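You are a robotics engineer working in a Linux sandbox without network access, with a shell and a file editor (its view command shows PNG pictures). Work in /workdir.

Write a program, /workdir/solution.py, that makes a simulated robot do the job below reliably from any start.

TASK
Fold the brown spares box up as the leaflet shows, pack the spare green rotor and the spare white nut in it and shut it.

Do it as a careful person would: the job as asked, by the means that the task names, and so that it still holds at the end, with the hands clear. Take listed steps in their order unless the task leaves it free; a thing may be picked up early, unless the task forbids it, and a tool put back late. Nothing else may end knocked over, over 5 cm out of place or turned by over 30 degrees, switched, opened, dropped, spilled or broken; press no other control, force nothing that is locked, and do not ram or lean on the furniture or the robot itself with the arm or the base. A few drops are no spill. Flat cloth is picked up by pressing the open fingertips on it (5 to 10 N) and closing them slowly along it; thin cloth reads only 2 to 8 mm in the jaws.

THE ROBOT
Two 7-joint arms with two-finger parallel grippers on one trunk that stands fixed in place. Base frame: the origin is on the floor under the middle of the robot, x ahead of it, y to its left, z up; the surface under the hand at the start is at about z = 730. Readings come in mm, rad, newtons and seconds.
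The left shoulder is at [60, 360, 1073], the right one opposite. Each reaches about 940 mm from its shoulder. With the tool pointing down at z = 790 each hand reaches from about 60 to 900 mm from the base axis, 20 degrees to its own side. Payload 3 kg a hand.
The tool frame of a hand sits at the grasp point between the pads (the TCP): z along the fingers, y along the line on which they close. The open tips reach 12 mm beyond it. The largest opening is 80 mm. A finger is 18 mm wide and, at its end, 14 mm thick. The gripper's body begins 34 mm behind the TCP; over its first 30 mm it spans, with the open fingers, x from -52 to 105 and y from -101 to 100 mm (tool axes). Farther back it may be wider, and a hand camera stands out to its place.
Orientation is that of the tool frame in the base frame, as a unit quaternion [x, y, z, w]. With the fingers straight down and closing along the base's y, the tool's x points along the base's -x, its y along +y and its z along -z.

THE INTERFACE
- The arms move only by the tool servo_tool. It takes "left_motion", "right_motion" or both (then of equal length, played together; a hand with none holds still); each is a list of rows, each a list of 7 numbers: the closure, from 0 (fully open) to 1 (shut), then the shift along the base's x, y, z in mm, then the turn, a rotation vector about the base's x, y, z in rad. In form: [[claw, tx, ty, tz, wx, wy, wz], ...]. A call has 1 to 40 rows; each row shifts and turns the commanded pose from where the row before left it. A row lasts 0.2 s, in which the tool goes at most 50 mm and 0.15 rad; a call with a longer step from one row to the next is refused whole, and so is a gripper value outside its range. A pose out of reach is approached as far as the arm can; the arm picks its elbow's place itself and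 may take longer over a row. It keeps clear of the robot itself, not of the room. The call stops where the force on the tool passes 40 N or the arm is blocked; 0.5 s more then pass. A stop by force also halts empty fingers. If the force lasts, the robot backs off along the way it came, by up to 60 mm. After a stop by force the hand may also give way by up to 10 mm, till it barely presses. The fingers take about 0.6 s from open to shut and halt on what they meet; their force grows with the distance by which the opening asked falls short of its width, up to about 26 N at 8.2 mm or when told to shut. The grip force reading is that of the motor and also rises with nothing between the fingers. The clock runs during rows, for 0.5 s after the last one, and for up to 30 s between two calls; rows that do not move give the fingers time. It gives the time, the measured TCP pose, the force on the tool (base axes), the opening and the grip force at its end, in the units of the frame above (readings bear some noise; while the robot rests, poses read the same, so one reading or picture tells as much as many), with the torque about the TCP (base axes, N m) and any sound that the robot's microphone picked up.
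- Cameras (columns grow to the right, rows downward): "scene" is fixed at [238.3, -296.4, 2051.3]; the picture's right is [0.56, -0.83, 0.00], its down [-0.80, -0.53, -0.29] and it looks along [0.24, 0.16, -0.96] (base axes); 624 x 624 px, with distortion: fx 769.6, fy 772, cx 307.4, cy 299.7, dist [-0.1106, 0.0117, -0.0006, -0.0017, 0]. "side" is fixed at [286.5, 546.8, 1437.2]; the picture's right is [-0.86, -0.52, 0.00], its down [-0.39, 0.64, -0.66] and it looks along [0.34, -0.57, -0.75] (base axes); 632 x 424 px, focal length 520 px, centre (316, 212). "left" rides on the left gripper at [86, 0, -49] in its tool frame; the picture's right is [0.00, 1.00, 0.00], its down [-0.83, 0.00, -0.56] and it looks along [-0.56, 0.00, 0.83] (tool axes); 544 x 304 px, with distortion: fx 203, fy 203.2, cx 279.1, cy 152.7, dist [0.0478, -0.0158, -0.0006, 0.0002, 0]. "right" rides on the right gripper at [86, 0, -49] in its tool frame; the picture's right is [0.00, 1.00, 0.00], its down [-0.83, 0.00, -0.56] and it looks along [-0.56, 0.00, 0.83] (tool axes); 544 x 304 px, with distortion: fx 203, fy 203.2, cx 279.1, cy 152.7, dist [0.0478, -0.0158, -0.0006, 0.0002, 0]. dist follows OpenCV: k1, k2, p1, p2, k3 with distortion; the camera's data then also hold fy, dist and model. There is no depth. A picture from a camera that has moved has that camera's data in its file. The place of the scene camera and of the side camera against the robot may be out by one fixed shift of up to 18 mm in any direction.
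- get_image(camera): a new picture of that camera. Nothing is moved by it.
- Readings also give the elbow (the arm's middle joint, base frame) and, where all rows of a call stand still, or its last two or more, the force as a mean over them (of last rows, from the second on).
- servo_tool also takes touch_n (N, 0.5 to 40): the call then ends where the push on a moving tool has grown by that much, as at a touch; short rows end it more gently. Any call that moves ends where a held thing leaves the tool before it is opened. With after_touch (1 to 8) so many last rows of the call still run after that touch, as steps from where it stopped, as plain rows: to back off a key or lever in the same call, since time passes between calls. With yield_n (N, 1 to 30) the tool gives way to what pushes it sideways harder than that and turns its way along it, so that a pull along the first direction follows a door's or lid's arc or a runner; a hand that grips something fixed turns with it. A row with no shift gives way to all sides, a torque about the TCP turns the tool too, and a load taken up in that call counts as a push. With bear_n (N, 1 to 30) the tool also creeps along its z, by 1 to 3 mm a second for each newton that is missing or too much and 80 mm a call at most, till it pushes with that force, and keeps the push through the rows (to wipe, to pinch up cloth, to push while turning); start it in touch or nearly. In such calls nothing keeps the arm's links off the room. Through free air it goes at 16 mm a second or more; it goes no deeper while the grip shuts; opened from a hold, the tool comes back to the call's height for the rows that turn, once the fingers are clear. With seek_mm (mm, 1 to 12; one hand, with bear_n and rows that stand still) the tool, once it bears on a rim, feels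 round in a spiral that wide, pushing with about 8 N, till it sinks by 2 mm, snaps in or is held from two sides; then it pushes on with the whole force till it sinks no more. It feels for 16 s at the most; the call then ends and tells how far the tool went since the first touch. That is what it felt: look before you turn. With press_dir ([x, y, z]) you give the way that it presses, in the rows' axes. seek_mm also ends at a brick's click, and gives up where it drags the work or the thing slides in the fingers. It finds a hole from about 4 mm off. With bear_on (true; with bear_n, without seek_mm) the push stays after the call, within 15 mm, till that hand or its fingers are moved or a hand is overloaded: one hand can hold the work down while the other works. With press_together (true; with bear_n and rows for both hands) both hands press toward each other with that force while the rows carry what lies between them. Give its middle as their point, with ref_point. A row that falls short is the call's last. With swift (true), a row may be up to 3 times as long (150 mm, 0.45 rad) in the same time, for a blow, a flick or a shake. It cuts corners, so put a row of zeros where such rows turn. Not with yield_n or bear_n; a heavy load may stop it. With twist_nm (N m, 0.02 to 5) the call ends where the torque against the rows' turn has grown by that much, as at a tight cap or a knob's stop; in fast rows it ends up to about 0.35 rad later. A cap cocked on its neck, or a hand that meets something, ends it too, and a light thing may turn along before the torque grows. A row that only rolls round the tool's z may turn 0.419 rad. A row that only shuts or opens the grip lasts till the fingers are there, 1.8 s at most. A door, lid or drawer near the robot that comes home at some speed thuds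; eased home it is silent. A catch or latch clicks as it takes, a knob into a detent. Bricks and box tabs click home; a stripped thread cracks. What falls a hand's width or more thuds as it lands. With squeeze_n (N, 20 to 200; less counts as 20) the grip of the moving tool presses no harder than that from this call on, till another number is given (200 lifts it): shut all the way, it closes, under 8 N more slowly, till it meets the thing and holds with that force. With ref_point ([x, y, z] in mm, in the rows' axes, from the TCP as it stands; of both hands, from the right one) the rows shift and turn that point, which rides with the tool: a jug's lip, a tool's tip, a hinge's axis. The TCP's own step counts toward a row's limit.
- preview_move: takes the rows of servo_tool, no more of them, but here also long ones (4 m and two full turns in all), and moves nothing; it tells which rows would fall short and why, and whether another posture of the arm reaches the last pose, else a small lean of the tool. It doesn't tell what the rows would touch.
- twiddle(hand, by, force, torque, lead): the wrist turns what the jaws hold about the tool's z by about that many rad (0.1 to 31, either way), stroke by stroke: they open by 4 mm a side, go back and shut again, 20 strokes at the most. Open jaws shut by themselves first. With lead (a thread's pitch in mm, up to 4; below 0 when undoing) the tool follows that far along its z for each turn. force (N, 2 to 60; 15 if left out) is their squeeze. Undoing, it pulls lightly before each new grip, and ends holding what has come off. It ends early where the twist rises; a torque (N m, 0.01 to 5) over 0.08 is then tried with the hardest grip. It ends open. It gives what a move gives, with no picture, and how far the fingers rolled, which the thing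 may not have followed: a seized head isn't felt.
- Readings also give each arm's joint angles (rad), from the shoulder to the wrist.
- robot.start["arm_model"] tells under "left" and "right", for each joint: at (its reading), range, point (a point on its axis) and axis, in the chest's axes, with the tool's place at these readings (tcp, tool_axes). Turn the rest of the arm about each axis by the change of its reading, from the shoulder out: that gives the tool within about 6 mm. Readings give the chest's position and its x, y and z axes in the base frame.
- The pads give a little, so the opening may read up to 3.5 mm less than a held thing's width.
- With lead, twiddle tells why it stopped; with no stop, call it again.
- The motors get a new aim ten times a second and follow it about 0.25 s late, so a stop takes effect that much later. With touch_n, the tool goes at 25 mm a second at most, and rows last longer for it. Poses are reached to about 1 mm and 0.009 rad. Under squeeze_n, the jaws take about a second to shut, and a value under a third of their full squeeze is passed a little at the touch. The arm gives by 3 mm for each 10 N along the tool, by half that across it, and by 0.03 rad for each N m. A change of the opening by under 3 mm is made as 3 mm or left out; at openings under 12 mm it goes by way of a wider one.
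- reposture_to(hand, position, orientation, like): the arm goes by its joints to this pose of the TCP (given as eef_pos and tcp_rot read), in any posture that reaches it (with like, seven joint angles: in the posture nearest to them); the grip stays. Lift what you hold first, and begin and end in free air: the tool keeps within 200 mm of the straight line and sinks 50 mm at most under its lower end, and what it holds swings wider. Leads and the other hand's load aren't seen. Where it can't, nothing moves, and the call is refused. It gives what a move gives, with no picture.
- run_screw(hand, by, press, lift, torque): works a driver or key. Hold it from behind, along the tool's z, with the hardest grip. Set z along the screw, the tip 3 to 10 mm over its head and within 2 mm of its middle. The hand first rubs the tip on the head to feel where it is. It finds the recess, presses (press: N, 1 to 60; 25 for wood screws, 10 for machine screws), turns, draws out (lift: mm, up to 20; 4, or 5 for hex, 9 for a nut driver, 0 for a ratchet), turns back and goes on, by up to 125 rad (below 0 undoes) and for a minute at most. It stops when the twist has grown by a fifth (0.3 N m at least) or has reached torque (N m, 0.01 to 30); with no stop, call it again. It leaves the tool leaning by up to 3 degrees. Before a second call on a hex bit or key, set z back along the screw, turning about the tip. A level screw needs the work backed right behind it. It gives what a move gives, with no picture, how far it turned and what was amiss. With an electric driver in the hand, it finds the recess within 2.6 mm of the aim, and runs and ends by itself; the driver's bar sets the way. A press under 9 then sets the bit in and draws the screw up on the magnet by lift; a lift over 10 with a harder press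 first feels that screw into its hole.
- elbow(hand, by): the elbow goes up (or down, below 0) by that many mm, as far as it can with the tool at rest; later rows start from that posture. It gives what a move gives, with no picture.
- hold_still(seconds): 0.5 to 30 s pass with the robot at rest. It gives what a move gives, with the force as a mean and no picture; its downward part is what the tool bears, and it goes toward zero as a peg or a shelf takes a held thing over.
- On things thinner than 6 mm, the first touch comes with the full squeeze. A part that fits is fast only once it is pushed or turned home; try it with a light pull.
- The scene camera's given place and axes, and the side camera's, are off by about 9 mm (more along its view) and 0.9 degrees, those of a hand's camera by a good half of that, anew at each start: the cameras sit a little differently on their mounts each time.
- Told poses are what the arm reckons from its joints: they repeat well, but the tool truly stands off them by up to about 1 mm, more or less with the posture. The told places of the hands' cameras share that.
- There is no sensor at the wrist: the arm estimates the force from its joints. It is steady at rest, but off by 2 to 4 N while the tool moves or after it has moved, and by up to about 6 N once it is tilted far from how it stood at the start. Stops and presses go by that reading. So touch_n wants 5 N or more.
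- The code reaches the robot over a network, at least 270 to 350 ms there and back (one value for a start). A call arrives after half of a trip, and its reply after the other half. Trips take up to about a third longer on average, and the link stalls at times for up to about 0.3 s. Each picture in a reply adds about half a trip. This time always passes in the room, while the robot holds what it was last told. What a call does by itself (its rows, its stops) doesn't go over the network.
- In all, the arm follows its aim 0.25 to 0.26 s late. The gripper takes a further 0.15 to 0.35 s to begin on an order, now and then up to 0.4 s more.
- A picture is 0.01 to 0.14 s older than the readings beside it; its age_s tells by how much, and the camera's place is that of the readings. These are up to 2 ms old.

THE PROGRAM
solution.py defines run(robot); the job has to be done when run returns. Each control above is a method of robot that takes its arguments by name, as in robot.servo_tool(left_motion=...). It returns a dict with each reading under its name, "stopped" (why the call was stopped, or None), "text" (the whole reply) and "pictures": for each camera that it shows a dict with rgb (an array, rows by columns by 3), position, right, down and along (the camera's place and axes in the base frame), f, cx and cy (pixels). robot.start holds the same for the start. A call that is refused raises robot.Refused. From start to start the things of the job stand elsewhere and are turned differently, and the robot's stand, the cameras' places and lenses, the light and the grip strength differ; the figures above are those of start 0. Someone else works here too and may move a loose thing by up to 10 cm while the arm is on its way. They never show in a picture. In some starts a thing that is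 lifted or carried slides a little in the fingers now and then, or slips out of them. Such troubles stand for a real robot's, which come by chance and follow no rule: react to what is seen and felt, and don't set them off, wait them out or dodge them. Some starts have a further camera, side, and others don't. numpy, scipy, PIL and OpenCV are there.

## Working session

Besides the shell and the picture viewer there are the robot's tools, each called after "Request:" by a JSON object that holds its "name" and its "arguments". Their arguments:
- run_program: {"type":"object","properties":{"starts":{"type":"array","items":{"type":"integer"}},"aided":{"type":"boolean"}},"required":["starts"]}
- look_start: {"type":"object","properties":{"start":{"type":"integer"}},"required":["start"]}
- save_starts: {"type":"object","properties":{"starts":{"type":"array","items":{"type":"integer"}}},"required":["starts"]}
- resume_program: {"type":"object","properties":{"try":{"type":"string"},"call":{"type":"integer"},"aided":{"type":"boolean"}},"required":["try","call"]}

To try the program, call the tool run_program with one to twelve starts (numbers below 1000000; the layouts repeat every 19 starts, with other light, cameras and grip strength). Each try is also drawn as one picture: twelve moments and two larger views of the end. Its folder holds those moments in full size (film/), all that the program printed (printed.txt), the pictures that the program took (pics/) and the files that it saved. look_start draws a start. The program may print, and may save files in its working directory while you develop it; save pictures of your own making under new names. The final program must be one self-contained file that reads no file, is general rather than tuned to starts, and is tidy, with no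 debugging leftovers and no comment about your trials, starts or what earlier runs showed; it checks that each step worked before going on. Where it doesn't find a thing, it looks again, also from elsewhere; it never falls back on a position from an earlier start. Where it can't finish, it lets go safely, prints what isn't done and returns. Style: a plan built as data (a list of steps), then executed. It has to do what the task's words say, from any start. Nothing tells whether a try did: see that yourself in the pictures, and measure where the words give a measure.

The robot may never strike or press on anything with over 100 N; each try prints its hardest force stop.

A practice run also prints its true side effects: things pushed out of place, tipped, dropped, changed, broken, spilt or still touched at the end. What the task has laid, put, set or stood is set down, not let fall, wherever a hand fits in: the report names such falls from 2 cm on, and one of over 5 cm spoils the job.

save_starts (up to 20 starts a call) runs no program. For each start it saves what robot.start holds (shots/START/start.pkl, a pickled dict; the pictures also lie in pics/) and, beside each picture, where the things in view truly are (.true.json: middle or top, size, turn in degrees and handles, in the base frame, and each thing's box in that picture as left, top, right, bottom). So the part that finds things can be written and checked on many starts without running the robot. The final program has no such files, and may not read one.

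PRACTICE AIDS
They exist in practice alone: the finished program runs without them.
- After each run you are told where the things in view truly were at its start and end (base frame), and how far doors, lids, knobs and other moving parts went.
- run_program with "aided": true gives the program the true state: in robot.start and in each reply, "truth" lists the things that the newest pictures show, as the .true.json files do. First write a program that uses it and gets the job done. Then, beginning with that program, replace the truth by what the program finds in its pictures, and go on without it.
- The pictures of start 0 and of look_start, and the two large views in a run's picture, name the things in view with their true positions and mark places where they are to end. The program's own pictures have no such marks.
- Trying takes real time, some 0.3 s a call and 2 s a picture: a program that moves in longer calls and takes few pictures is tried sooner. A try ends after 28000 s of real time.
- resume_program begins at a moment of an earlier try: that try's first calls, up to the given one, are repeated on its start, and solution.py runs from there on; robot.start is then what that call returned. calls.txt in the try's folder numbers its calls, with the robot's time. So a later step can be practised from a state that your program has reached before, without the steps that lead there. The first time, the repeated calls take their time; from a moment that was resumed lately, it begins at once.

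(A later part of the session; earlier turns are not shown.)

```bash
cd /workdir; cat runs/*/log.txt runs/*/printed.txt | grep -oE "(stopped in|right hand out|left hand out|heard|[a-z]+ leant|blocked)[^|]{0,260}" | sed -E 's/[0-9]+/N/g' | sort | uniq -c | sort -rn | head -30 | cut -c1-330; python3 - <<'E'
import pickle,glob
seen=set()
for f in glob.glob('/workdir/runs/*/data.pkl'):
    with open(f,'rb') as fh:
        while True:
            try: r,c,t=pickle.load(fh)
            except EOFError: break
            k=tuple(sorted(r))
            if k not in seen: seen.add(k); print(k)
            if r['stopped'] and r['stopped'][-30:] not in seen: seen.add(r['stopped'][-30:]); print('STOP',r['stopped'])
E
tail -30 runs/053_start0/log.txt | cut -c1-250
```

```text
     34 stopped in row N (right hand): the force on the tool passed its limit at N N (the readings are from after the 
     25 left hand out of reach, approached as far as the arm can: row N (row N: the arm would meet the other arm; shor 
     11 forearm leant on something, up to N N 
      7 stopped in row N (left hand): the force on the tool passed its limit at N N (the readings are from after the  
      3 left hand out of reach, approached as far as the arm can: row N (row N: the arm is stretched; short by N.N mm and N.N rad)
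      2 stopped in row N (right hand): the force on the tool passed its limit at N N (the readings are from after th 
      2 right hand out of reach, approached as far as the arm can: row N
      2 left hand out of reach, approached as far as the arm can: row N (row N: the arm would meet the other arm; sh 
      2 left hand out of reach, approached as far as the arm can: row N (row N: joint N at its end (N is at the should stopped in row N (left hand): the force on the tool passed its limit at N N (the readings are from after the  
      1 stopped in row N (right hand): the held thing left the tool; the commanded pose is now the measured one 
      1 stopped in row N (right hand): the force on the tool passed its limit at N N (the readings are from after the stop); the commanded pose is now the measured one 
      1 stopped in row N (right hand): the force on the tool changed by as much as was asked; the commanded pose now lies on the row's line, as far along as the tool got stopped in row N (right hand): the force on the tool changed by as much as was asked; the commanded pose now
      1 stopped in row N (left hand): the force on the tool passed its limit at N N (the readings are from after the 
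      1 stopped in row N (left hand): the force on the tool changed by as much as was asked; the commanded pose now lies on the row's line, as far along as the tool got stopped in row N (left hand): the force on the tool changed by as much as was asked; the commanded pose now l
      1 right hand out of reach, approached as far as the arm can: row N (row N: the arm would meet the other arm; short by N.N mm and N.N rad)
      1 right hand out of reach, approached as far as the arm can: row N (row N: the arm would meet the other arm; sho 
      1 left hand out of reach, approached as far as the arm can: row N (row N: joint N, N at its end (N is at the sho 
      1 left hand out of reach, approached as far as the arm can: row N (row N: joint N at its end (N is at the should 
      1 heard: click, click 
      1 forearm leant on something, up to N N stopped in row N (right hand): the arm was blocked; the commanded pose is now the measured one 
      1 forearm leant on something, up to N N stopped in row N (right hand): the arm was blocked (forearm on something outside); the commanded pose is now t 
      1 forearm leant on something, up to N N hardest press of base, trunk or arm so far: N N stopped in row N (right hand): the arm was blocked (forearm on something outside); the commanded pose is now t 
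      1 forearm leant on something, up to N N
('chest axes', 'chest position', "left joints allow a turn about the tool's z of", 'left_eef_pos', 'left_elbow', 'left_finger_force', 'left_force', 'left_ft_torque', 'left_gripper_width', 'left_joint angles', 'left_tcp_rot', 'right_eef_pos', 'right_elbow', 'right_finger_force', 'right_force', 'right_ft_torque', 'right_gripper_width', 'right_joint angles', 'right_tcp_rot', 'stopped', 't', 'truth')
('chest axes', 'chest position', 'left_eef_pos', 'left_elbow', 'left_finger_force', 'left_force', 'left_ft_torque', 'left_gripper_width', 'left_joint angles', 'left_tcp_rot', "right joints allow a turn about the tool's z of", 'right_eef_pos', 'right_elbow', 'right_finger_force', 'right_force', 'right_ft_torque', 'right_gripper_width', 'right_joint angles', 'right_tcp_rot', 'stopped', 't', 'truth')
('chest axes', 'chest position', "left joints allow a turn about the tool's z of", 'left_eef_pos', 'left_elbow', 'left_finger_force', 'left_force', 'left_ft_torque', 'left_gripper_width', 'left_joint angles', 'left_tcp_rot', 'right_eef_pos', 'right_elbow', 'right_finger_force', 'right_force', 'right_ft_torque', 'right_gripper_width', 'right_joint angles', 'right_tcp_rot', 'stopped', 'stopped in row 4 (left hand)', 'stops so far', 't', 'truth')
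STOP stopped in row 4 (left hand): the force on the tool passed its limit at 40 N (the readings are from after the stop); the commanded pose is now the measured one
('chest axes', 'chest position', "left joints allow a turn about the tool's z of", 'left_eef_pos', 'left_elbow', 'left_finger_force', 'left_force', 'left_ft_torque', 'left_gripper_width', 'left_joint angles', 'left_tcp_rot', 'right_eef_pos', 'right_elbow', 'right_finger_force', 'right_force', 'right_ft_torque', 'right_gripper_width', 'right_joint angles', 'right_tcp_rot', 'stopped', 'stops so far', 't', 'truth')
('chest axes', 'chest position', 'left_eef_pos', 'left_elbow', 'left_finger_force', 'left_force', 'left_ft_torque', 'left_gripper_width', 'left_joint angles', 'left_tcp_rot', "right joints allow a turn about the tool's z of", 'right_eef_pos', 'right_elbow', 'right_finger_force', 'right_force', 'right_ft_torque', 'right_gripper_width', 'right_joint angles', 'right_tcp_rot', 'stopped', 'stopped in row 6 (right hand)', 'stops so far', 't', 'truth')
('chest axes', 'chest position', 'left_eef_pos', 'left_elbow', 'left_finger_force', 'left_force', 'left_ft_torque', 'left_gripper_width', 'left_joint angles', 'left_tcp_rot', "right joints allow a turn about the tool's z of", 'right_eef_pos', 'right_elbow', 'right_finger_force', 'right_force', 'right_ft_torque', 'right_gripper_width', 'right_joint angles', 'right_tcp_rot', 'stopped', 'stops so far', 't', 'truth')
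('chest axes', 'chest position', "left joints allow a turn about the tool's z of", 'left_eef_pos', 'left_elbow', 'left_finger_force', 'left_force', 'left_ft_torque', 'left_gripper_width', 'left_joint angles', 'left_tcp_rot', 'right_eef_pos', 'right_elbow', 'right_finger_force', 'right_force', 'right_ft_torque', 'right_gripper_width', 'right_joint angles', 'right_tcp_rot', 'stopped', 'stops so far', 't', 'the right forearm leant on something, up to 22 N', 'truth')
('chest axes', 'chest position', "left joints allow a turn about the tool's z of", 'left_eef_pos', 'left_elbow', 'left_finger_force', 'left_force', 'left_ft_torque', 'left_gripper_width', 'left_joint angles', 'left_tcp_rot', 'right_eef_pos', 'right_elbow', 'right_finger_force', 'right_force', 'right_ft_torque', 'right_gripper_width', 'right_joint angles', 'right_tcp_rot', 'stopped', 'stops so far', 't', 'the right forearm leant on something, up to 10 N', 'truth')
('chest axes', 'chest position', "left joints allow a turn about the tool's z of", 'left_eef_pos', 'left_elbow', 'left_finger_force', 'left_force', 'left_ft_torque', 'left_gripper_width', 'left_joint angles', 'left_tcp_rot', "right joints allow a turn about the tool's z of", 'right_eef_pos', 'right_elbow', 'right_finger_force', 'right_force', 'right_ft_torque', 'right_gripper_width', 'right_joint angles', 'right_tcp_rot', 'stopped', 't')
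('chest axes', 'chest position', 'left hand out of reach, approached as far as the arm can', "left joints allow a turn about the tool's z of", 'left_eef_pos', 'left_elbow', 'left_finger_force', 'left_force', 'left_ft_torque', 'left_gripper_width', 'left_joint angles', 'left_tcp_rot', "right joints allow a turn about the tool's z of", 'right_eef_pos', 'right_elbow', 'right_finger_force', 'right_force', 'right_ft_torque', 'right_gripper_width', 'right_joint angles', 'right_tcp_rot', 'stopped', 't')
('chest axes', 'chest position', "left joints allow a turn about the tool's z of", 'left_eef_pos', 'left_elbow', 'left_finger_force', 'left_force', 'left_ft_torque', 'left_gripper_width', 'left_joint angles', 'left_mean force', 'left_tcp_rot', 'right_eef_pos', 'right_elbow', 'right_finger_force', 'right_force', 'right_ft_torque', 'right_gripper_width', 'right_joint angles', 'right_mean force', 'right_tcp_rot', 'stopped', 't', 'truth')
('chest axes', 'chest position', "left joints allow a turn about the tool's z of", 'left_eef_pos', 'left_elbow', 'left_finger_force', 'left_force', 'left_ft_torque', 'left_gripper_width', 'left_joint angles', 'left_tcp_rot', 'right_eef_pos', 'right_elbow', 'right_finger_force', 'right_force', 'right_ft_torque', 'right_gripper_width', 'right_joint angles', 'right_tcp_rot', 'stopped', 'stopped in row 7 (right hand)', 'stops so far', 't', 'truth')
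('chest axes', 'chest position', "left joints allow a turn about the tool's z of", 'left_eef_pos', 'left_elbow', 'left_finger_force', 'left_force', 'left_ft_torque', 'left_gripper_width', 'left_joint angles', 'left_tcp_rot', "right joints allow a turn about the tool's z of", 'right_eef_pos', 'right_elbow', 'right_finger_force', 'right_force', 'right_ft_torque', 'right_gripper_width', 'right_joint angles', 'right_tcp_rot', 'stopped', 'stopped in row 3 (left hand)', 'stops so far', 't', 'truth')
('chest axes', 'chest position', 'left_eef_pos', 'left_elbow', 'left_finger_force', 'left_force', 'left_ft_torque', 'left_gripper_width', 'left_joint angles', 'left_tcp_rot', "right joints allow a turn about the tool's z of", 'right_eef_pos', 'right_elbow', 'right_finger_force', 'right_force', 'right_ft_torque', 'right_gripper_width', 'right_joint angles', 'right_tcp_rot', 'stopped', 'stopped in row 8 (right hand)', 'stops so far', 't', 'the right forearm leant on something, up to 22 N', 'truth')
('chest axes', 'chest position', "left joints allow a turn about the tool's z of", 'left_eef_pos', 'left_elbow', 'left_finger_force', 'left_force', 'left_ft_torque', 'left_gripper_width', 'left_joint angles', 'left_tcp_rot', 'right_eef_pos', 'right_elbow', 'right_finger_force', 'right_force', 'right_ft_torque', 'right_gripper_width', 'right_joint angles', 'right_tcp_rot', 'stopped', 'stops so far', 't', 'the right forearm leant on something, up to 12 N', 'truth')
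('chest axes', 'chest position', "left joints allow a turn about the tool's z of", 'left_eef_pos', 'left_elbow', 'left_finger_force', 'left_force', 'left_ft_torque', 'left_gripper_width', 'left_joint angles', 'left_tcp_rot', 'right_eef_pos', 'right_elbow', 'right_finger_force', 'right_force', 'right_ft_torque', 'right_gripper_width', 'right_joint angles', 'right_tcp_rot', 'stopped', 'stops so far', 't', 'the right forearm leant on something, up to 8 N', 'truth')
('chest axes', 'chest position', "left joints allow a turn about the tool's z of", 'left_eef_pos', 'left_elbow', 'left_finger_force', 'left_force', 'left_ft_torque', 'left_gripper_width', 'left_joint angles', 'left_tcp_rot', 'right_eef_pos', 'right_elbow', 'right_finger_force', 'right_force', 'right_ft_torque', 'right_gripper_width', 'right_joint angles', 'right_tcp_rot', 'stopped', 'stops so far', 't', 'the right forearm leant on something, up to 6 N', 'truth')
('chest axes', 'chest position', "left joints allow a turn about the tool's z of", 'left_eef_pos', 'left_elbow', 'left_finger_force', 'left_force', 'left_ft_torque', 'left_gripper_width', 'left_joint angles', 'left_tcp_rot', 'right_eef_pos', 'right_elbow', 'right_finger_force', 'right_force', 'right_ft_torque', 'right_gripper_width', 'right_joint angles', 'right_tcp_rot', 'stopped', 'stops so far', 't', 'the right forearm leant on something, up to 13 N', 'truth')
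('chest axes', 'chest position', "left joints allow a turn about the tool's z of", 'left_eef_pos', 'left_elbow', 'left_finger_force', 'left_force', 'left_ft_torque', 'left_gripper_width', 'left_joint angles', 'left_tcp_rot', 'right_eef_pos', 'right_elbow', 'right_finger_force', 'right_force', 'right_ft_torque', 'right_gripper_width', 'right_joint angles', 'right_tcp_rot', 'stopped', 'stops so far', 't', 'the right forearm leant on something, up to 11 N', 'truth')
('chest axes', 'chest position', 'left_eef_pos', 'left_elbow', 'left_finger_force', 'left_force', 'left_ft_torque', 'left_gripper_width', 'left_joint angles', 'left_mean force', 'left_tcp_rot', "right joints allow a turn about the tool's z of", 'right_eef_pos', 'right_elbow', 'right_finger_force', 'right_force', 'right_ft_torque', 'right_gripper_width', 'right_joint angles', 'right_mean force', 'right_tcp_rot', 'stopped', 't', 'truth')
('chest axes', 'chest position', "left joints allow a turn about the tool's z of", 'left_eef_pos', 'left_elbow', 'left_finger_force', 'left_force', 'left_ft_torque', 'left_gripper_width', 'left_joint angles', 'left_tcp_rot', "right joints allow a turn about the tool's z of", 'right_eef_pos', 'right_elbow', 'right_finger_force', 'right_force', 'right_ft_torque', 'right_gripper_width', 'right_joint angles', 'right_tcp_rot', 'stopped', 't', 'truth')
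('chest axes', 'chest position', 'hardest press of base, trunk or arm so far', 'left_eef_pos', 'left_elbow', 'left_finger_force', 'left_force', 'left_ft_torque', 'left_gripper_width', 'left_joint angles', 'left_tcp_rot', "right joints allow a turn about the tool's z of", 'right_eef_pos', 'right_elbow', 'right_finger_force', 'right_force', 'right_ft_torque', 'right_gripper_width', 'right_joint angles', 'right_tcp_rot', 'stopped', 'stopped in row 5 (right hand)', 'stops so far', 't', 'the right forearm leant on something, up to 87 N', 'truth')
('chest axes', 'chest position', 'hardest press of base, trunk or arm so far', "left joints allow a turn about the tool's z of", 'left_eef_pos', 'left_elbow', 'left_finger_force', 'left_force', 'left_ft_torque', 'left_gripper_width', 'left_joint angles', 'left_tcp_rot', 'right_eef_pos', 'right_elbow', 'right_finger_force', 'right_force', 'right_ft_torque', 'right_gripper_width', 'right_joint angles', 'right_tcp_rot', 'stopped', 'stops so far', 't', 'truth')
('chest axes', 'chest position', 'left_eef_pos', 'left_elbow', 'left_finger_force', 'left_force', 'left_ft_torque', 'left_gripper_width', 'left_joint angles', 'left_tcp_rot', "right joints allow a turn about the tool's z of", 'right_eef_pos', 'right_elbow', 'right_finger_force', 'right_force', 'right_ft_torque', 'right_gripper_width', 'right_joint angles', 'right_tcp_rot', 'stopped', 'stopped in row 3 (right hand)', 'stops so far', 't', 'truth')
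('chest axes', 'chest position', 'left_eef_pos', 'left_elbow', 'left_finger_force', 'left_force', 'left_ft_torque', 'left_gripper_width', 'left_joint angles', 'left_tcp_rot', "right joints allow a turn about the tool's z of", 'right_eef_pos', 'right_elbow', 'right_finger_force', 'right_force', 'right_ft_torque', 'right_gripper_width', 'right_joint angles', 'right_tcp_rot', 'stopped', 'stopped in row 7 (right hand)', 'stops so far', 't', 'truth')
('chest axes', 'chest position', 'left_eef_pos', 'left_elbow', 'left_finger_force', 'left_force', 'left_ft_torque', 'left_gripper_width', 'left_joint angles', 'left_tcp_rot', "right joints allow a turn about the tool's z of", 'right_eef_pos', 'right_elbow', 'right_finger_force', 'right_force', 'right_ft_torque', 'right_gripper_width', 'right_joint angles', 'right_tcp_rot', 'stopped', 'stopped in row 8 (right hand)', 'stops so far', 't', 'truth')
('chest axes', 'chest position', 'left_eef_pos', 'left_elbow', 'left_finger_force', 'left_force', 'left_ft_torque', 'left_gripper_width', 'left_joint angles', 'left_tcp_rot', "right joints allow a turn about the tool's z of", 'right_eef_pos', 'right_elbow', 'right_finger_force', 'right_force', 'right_ft_torque', 'right_gripper_width', 'right_joint angles', 'right_tcp_rot', 'stopped', 'stopped in row 12 (right hand)', 'stops so far', 't', 'truth')
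('chest axes', 'chest position', 'left_eef_pos', 'left_elbow', 'left_finger_force', 'left_force', 'left_ft_torque', 'left_gripper_width', 'left_joint angles', 'left_mean force', 'left_tcp_rot', "right joints allow a turn about the tool's z of", 'right_eef_pos', 'right_elbow', 'right_finger_force', 'right_force', 'right_ft_torque', 'right_gripper_width', 'right_joint angles', 'right_mean force', 'right_tcp_rot', 'stopped', 'stops so far', 't', 'truth')
('chest axes', 'chest position', 'left_eef_pos', 'left_elbow', 'left_finger_force', 'left_force', 'left_ft_torque', 'left_gripper_width', 'left_joint angles', 'left_tcp_rot', "right joints allow a turn about the tool's z of", 'right_eef_pos', 'right_elbow', 'right_finger_force', 'right_force', 'right_ft_torque', 'right_gripper_width', 'right_joint angles', 'right_tcp_rot', 'stopped', 'stopped in row 5 (right hand)', 't', 'truth')
('chest axes', 'chest position', "left joints allow a turn about the tool's z of", 'left_eef_pos', 'left_elbow', 'left_finger_force', 'left_force', 'left_ft_torque', 'left_gripper_width', 'left_joint angles', 'left_tcp_rot', 'right_eef_pos', 'right_elbow', 'right_finger_force', 'right_force', 'right_ft_torque', 'right_gripper_width', 'right_joint angles', 'right_tcp_rot', 'stopped', 'stopped in row 5 (left hand)', 'stops so far', 't', 'truth')
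('chest axes', 'chest position', 'left_eef_pos', 'left_elbow', 'left_finger_force', 'left_force', 'left_ft_torque', 'left_gripper_width', 'left_joint angles', 'left_tcp_rot', "right joints allow a turn about the tool's z of", 'right_eef_pos', 'right_elbow', 'right_finger_force', 'right_force', 'right_ft_torque', 'right_gripper_width', 'right_joint angles', 'right_tcp_rot', 'stopped', 'stopped in row 5 (left hand)', 'stops so far', 't', 'truth')
('chest axes', 'chest position', 'left_eef_pos', 'left_elbow', 'left_finger_force', 'left_force', 'left_ft_torque', 'left_gripper_width', 'left_joint angles', 'left_tcp_rot', "right joints allow a turn about the tool's z of", 'right_eef_pos', 'right_elbow', 'right_finger_force', 'right_force', 'right_ft_torque', 'right_gripper_width', 'right_joint angles', 'right_tcp_rot', 'stopped', 'stopped in row 2 (right hand)', 'stops so far', 't', 'truth')
('chest axes', 'chest position', 'heard', 'left_eef_pos', 'left_elbow', 'left_finger_force', 'left_force', 'left_ft_torque', 'left_gripper_width', 'left_joint angles', 'left_tcp_rot', "right joints allow a turn about the tool's z of", 'right_eef_pos', 'right_elbow', 'right_finger_force', 'right_force', 'right_ft_torque', 'right_gripper_width', 'right_joint angles', 'right_tcp_rot', 'stopped', 't', 'truth')
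('chest axes', 'chest position', "left joints allow a turn about the tool's z of", 'left_eef_pos', 'left_elbow', 'left_finger_force', 'left_force', 'left_ft_torque', 'left_gripper_width', 'left_joint angles', 'left_tcp_rot', 'right_eef_pos', 'right_elbow', 'right_finger_force', 'right_force', 'right_ft_torque', 'right_gripper_width', 'right_joint angles', 'right_tcp_rot', 'stopped', 'stopped in row 1 (left hand)', 'stops so far', 't', 'truth')
('chest axes', 'chest position', "left joints allow a turn about the tool's z of", 'left_eef_pos', 'left_elbow', 'left_finger_force', 'left_force', 'left_ft_torque', 'left_gripper_width', 'left_joint angles', 'left_tcp_rot', 'right_eef_pos', 'right_elbow', 'right_finger_force', 'right_force', 'right_ft_torque', 'right_gripper_width', 'right_joint angles', 'right_tcp_rot', 'stopped', 'stopped in row 2 (right hand)', 'stops so far', 't', 'truth')
('chest axes', 'chest position', "left joints allow a turn about the tool's z of", 'left_eef_pos', 'left_elbow', 'left_finger_force', 'left_force', 'left_ft_torque', 'left_gripper_width', 'left_joint angles', 'left_tcp_rot', "right joints allow a turn about the tool's z of", 'right_eef_pos', 'right_elbow', 'right_finger_force', 'right_force', 'right_ft_torque', 'right_gripper_width', 'right_joint angles', 'right_tcp_rot', 'stopped', 'stopped in row 3 (right hand)', 'stops so far', 't', 'truth')
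('chest axes', 'chest position', "left joints allow a turn about the tool's z of", 'left_eef_pos', 'left_elbow', 'left_finger_force', 'left_force', 'left_ft_torque', 'left_gripper_width', 'left_joint angles', 'left_tcp_rot', "right joints allow a turn about the tool's z of", 'right_eef_pos', 'right_elbow', 'right_finger_force', 'right_force', 'right_ft_torque', 'right_gripper_width', 'right_joint angles', 'right_tcp_rot', 'stopped', 'stops so far', 't', 'truth')
('chest axes', 'chest position', "left joints allow a turn about the tool's z of", 'left_eef_pos', 'left_elbow', 'left_finger_force', 'left_force', 'left_ft_torque', 'left_gripper_width', 'left_joint angles', 'left_mean force', 'left_tcp_rot', 'right_eef_pos', 'right_elbow', 'right_finger_force', 'right_force', 'right_ft_torque', 'right_gripper_width', 'right_joint angles', 'right_mean force', 'right_tcp_rot', 'stopped', 'stops so far', 't', 'truth')
('chest axes', 'chest position', "left joints allow a turn about the tool's z of", 'left_eef_pos', 'left_elbow', 'left_finger_force', 'left_force', 'left_ft_torque', 'left_gripper_width', 'left_joint angles', 'left_tcp_rot', "right joints allow a turn about the tool's z of", 'right_eef_pos', 'right_elbow', 'right_finger_force', 'right_force', 'right_ft_torque', 'right_gripper_width', 'right_joint angles', 'right_tcp_rot', 'stopped', 'stopped in row 2 (left hand)', 'stops so far', 't', 'truth')
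('chest axes', 'chest position', "left joints allow a turn about the tool's z of", 'left_eef_pos', 'left_elbow', 'left_finger_force', 'left_force', 'left_ft_torque', 'left_gripper_width', 'left_joint angles', 'left_tcp_rot', "right joints allow a turn about the tool's z of", 'right_eef_pos', 'right_elbow', 'right_finger_force', 'right_force', 'right_ft_torque', 'right_gripper_width', 'right_joint angles', 'right_tcp_rot', 'stopped', 'stopped in row 14 (right hand)', 'stops so far', 't', 'truth')
('chest axes', 'chest position', 'hardest press of base, trunk or arm so far', 'left_eef_pos', 'left_elbow', 'left_finger_force', 'left_force', 'left_ft_torque', 'left_gripper_width', 'left_joint angles', 'left_tcp_rot', "right joints allow a turn about the tool's z of", 'right_eef_pos', 'right_elbow', 'right_finger_force', 'right_force', 'right_ft_torque', 'right_gripper_width', 'right_joint angles', 'right_tcp_rot', 'stopped', 'stopped in row 5 (right hand)', 'stops so far', 't', 'the right forearm leant on something, up to 105 N', 'truth')
('chest axes', 'chest position', 'left_eef_pos', 'left_elbow', 'left_finger_force', 'left_force', 'left_ft_torque', 'left_gripper_width', 'left_joint angles', 'left_tcp_rot', 'right hand out of reach, approached as far as the arm can', "right joints allow a turn about the tool's z of", 'right_eef_pos', 'right_elbow', 'right_finger_force', 'right_force', 'right_ft_torque', 'right_gripper_width', 'right_joint angles', 'right_tcp_rot', 'stopped', 'stops so far', 't', 'truth')
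('chest axes', 'chest position', "left joints allow a turn about the tool's z of", 'left_eef_pos', 'left_elbow', 'left_finger_force', 'left_force', 'left_ft_torque', 'left_gripper_width', 'left_joint angles', 'left_tcp_rot', 'right_eef_pos', 'right_elbow', 'right_finger_force', 'right_force', 'right_ft_torque', 'right_gripper_width', 'right_joint angles', 'right_tcp_rot', 'stopped', 't', 'the left forearm leant on something, up to 16 N', 'truth')
('chest axes', 'chest position', "left joints allow a turn about the tool's z of", 'left_eef_pos', 'left_elbow', 'left_finger_force', 'left_force', 'left_ft_torque', 'left_gripper_width', 'left_joint angles', 'left_tcp_rot', 'right_eef_pos', 'right_elbow', 'right_finger_force', 'right_force', 'right_ft_torque', 'right_gripper_width', 'right_joint angles', 'right_tcp_rot', 'stopped', 't', 'the left forearm leant on something, up to 6 N', 'truth')
('chest axes', 'chest position', 'left_eef_pos', 'left_elbow', 'left_finger_force', 'left_force', 'left_ft_torque', 'left_gripper_width', 'left_joint angles', 'left_tcp_rot', "right joints allow a turn about the tool's z of", 'right_eef_pos', 'right_elbow', 'right_finger_force', 'right_force', 'right_ft_torque', 'right_gripper_width', 'right_joint angles', 'right_tcp_rot', 'stopped', 'stopped in row 4 (right hand)', 'stops so far', 't', 'truth')
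[196] 46  R 50,-83,64 e 0,1,6 F -3,-1,14 | RF=91 WT=82 IW=97 box=0,0,1 y-1 
{}
[197] 44  R 50,-83,63 e 0,1,8 F -5,-2,18 | WT=85 IW=94 box=0,0,1 y-1 
{}
[198] 42  R 50,-83,63 e 0,1,9 F -6,-3,23 | FW=90 WT=88 IW=92 box=0,0,1 y-1 
{}
[199] 40  R 50,-83,63 e 0,1,11 F -8,-4,28 | WT=89 IW=90 box=1,0,1 y-1 
{}
[201] free  R 50,-84,101 e 0,0,0 F -1,1,-2 | RF=90 FW=89 box=1,0,1 y-1 
t: 200.8
left_eef_pos: [462.3, 140.5, 744.8]
left_tcp_rot: [0.011, 1.0, 0.0, 0.004]
left_force: [-4.0, 0.4, 3.3]
left_ft_torque: [0.14, -0.22, 0.11]
left_gripper_width: 80.0
left_finger_force: 0.1
left_joint angles: [0.887, 0.517, -0.276, 2.447, 0.609, 0.229, 0.028]
left_elbow: [220.1, 200.0, 1308.9]
right_eef_pos: [524.3, -64.1, 831.3]
right_tcp_rot: [1.0, -0.009, 0.003, -0.001]
right_force: [-0.8, 0.8, -2.5]
right_ft_torque: [0.04, -0.06, -0.05]
right_gripper_width: 0.0
right_finger_force: 19.3
right_joint angles: [-0.077, 0.503, 0.616, 2.196, -0.534, 0.585, -2.189]
right_elbow: [274.0, -329.1, 1316.9]
right joints allow a turn about the tool's z of: [5.061, -1.745]
chest position: [-0.1, 0.1, 1072.9]
chest axes: [[1.0, 0.0, 0.0001], [0.0, 1.0, 0.0], [-0.0001, 0.0, 1.0]]
 box=1,0,2 y-1
```

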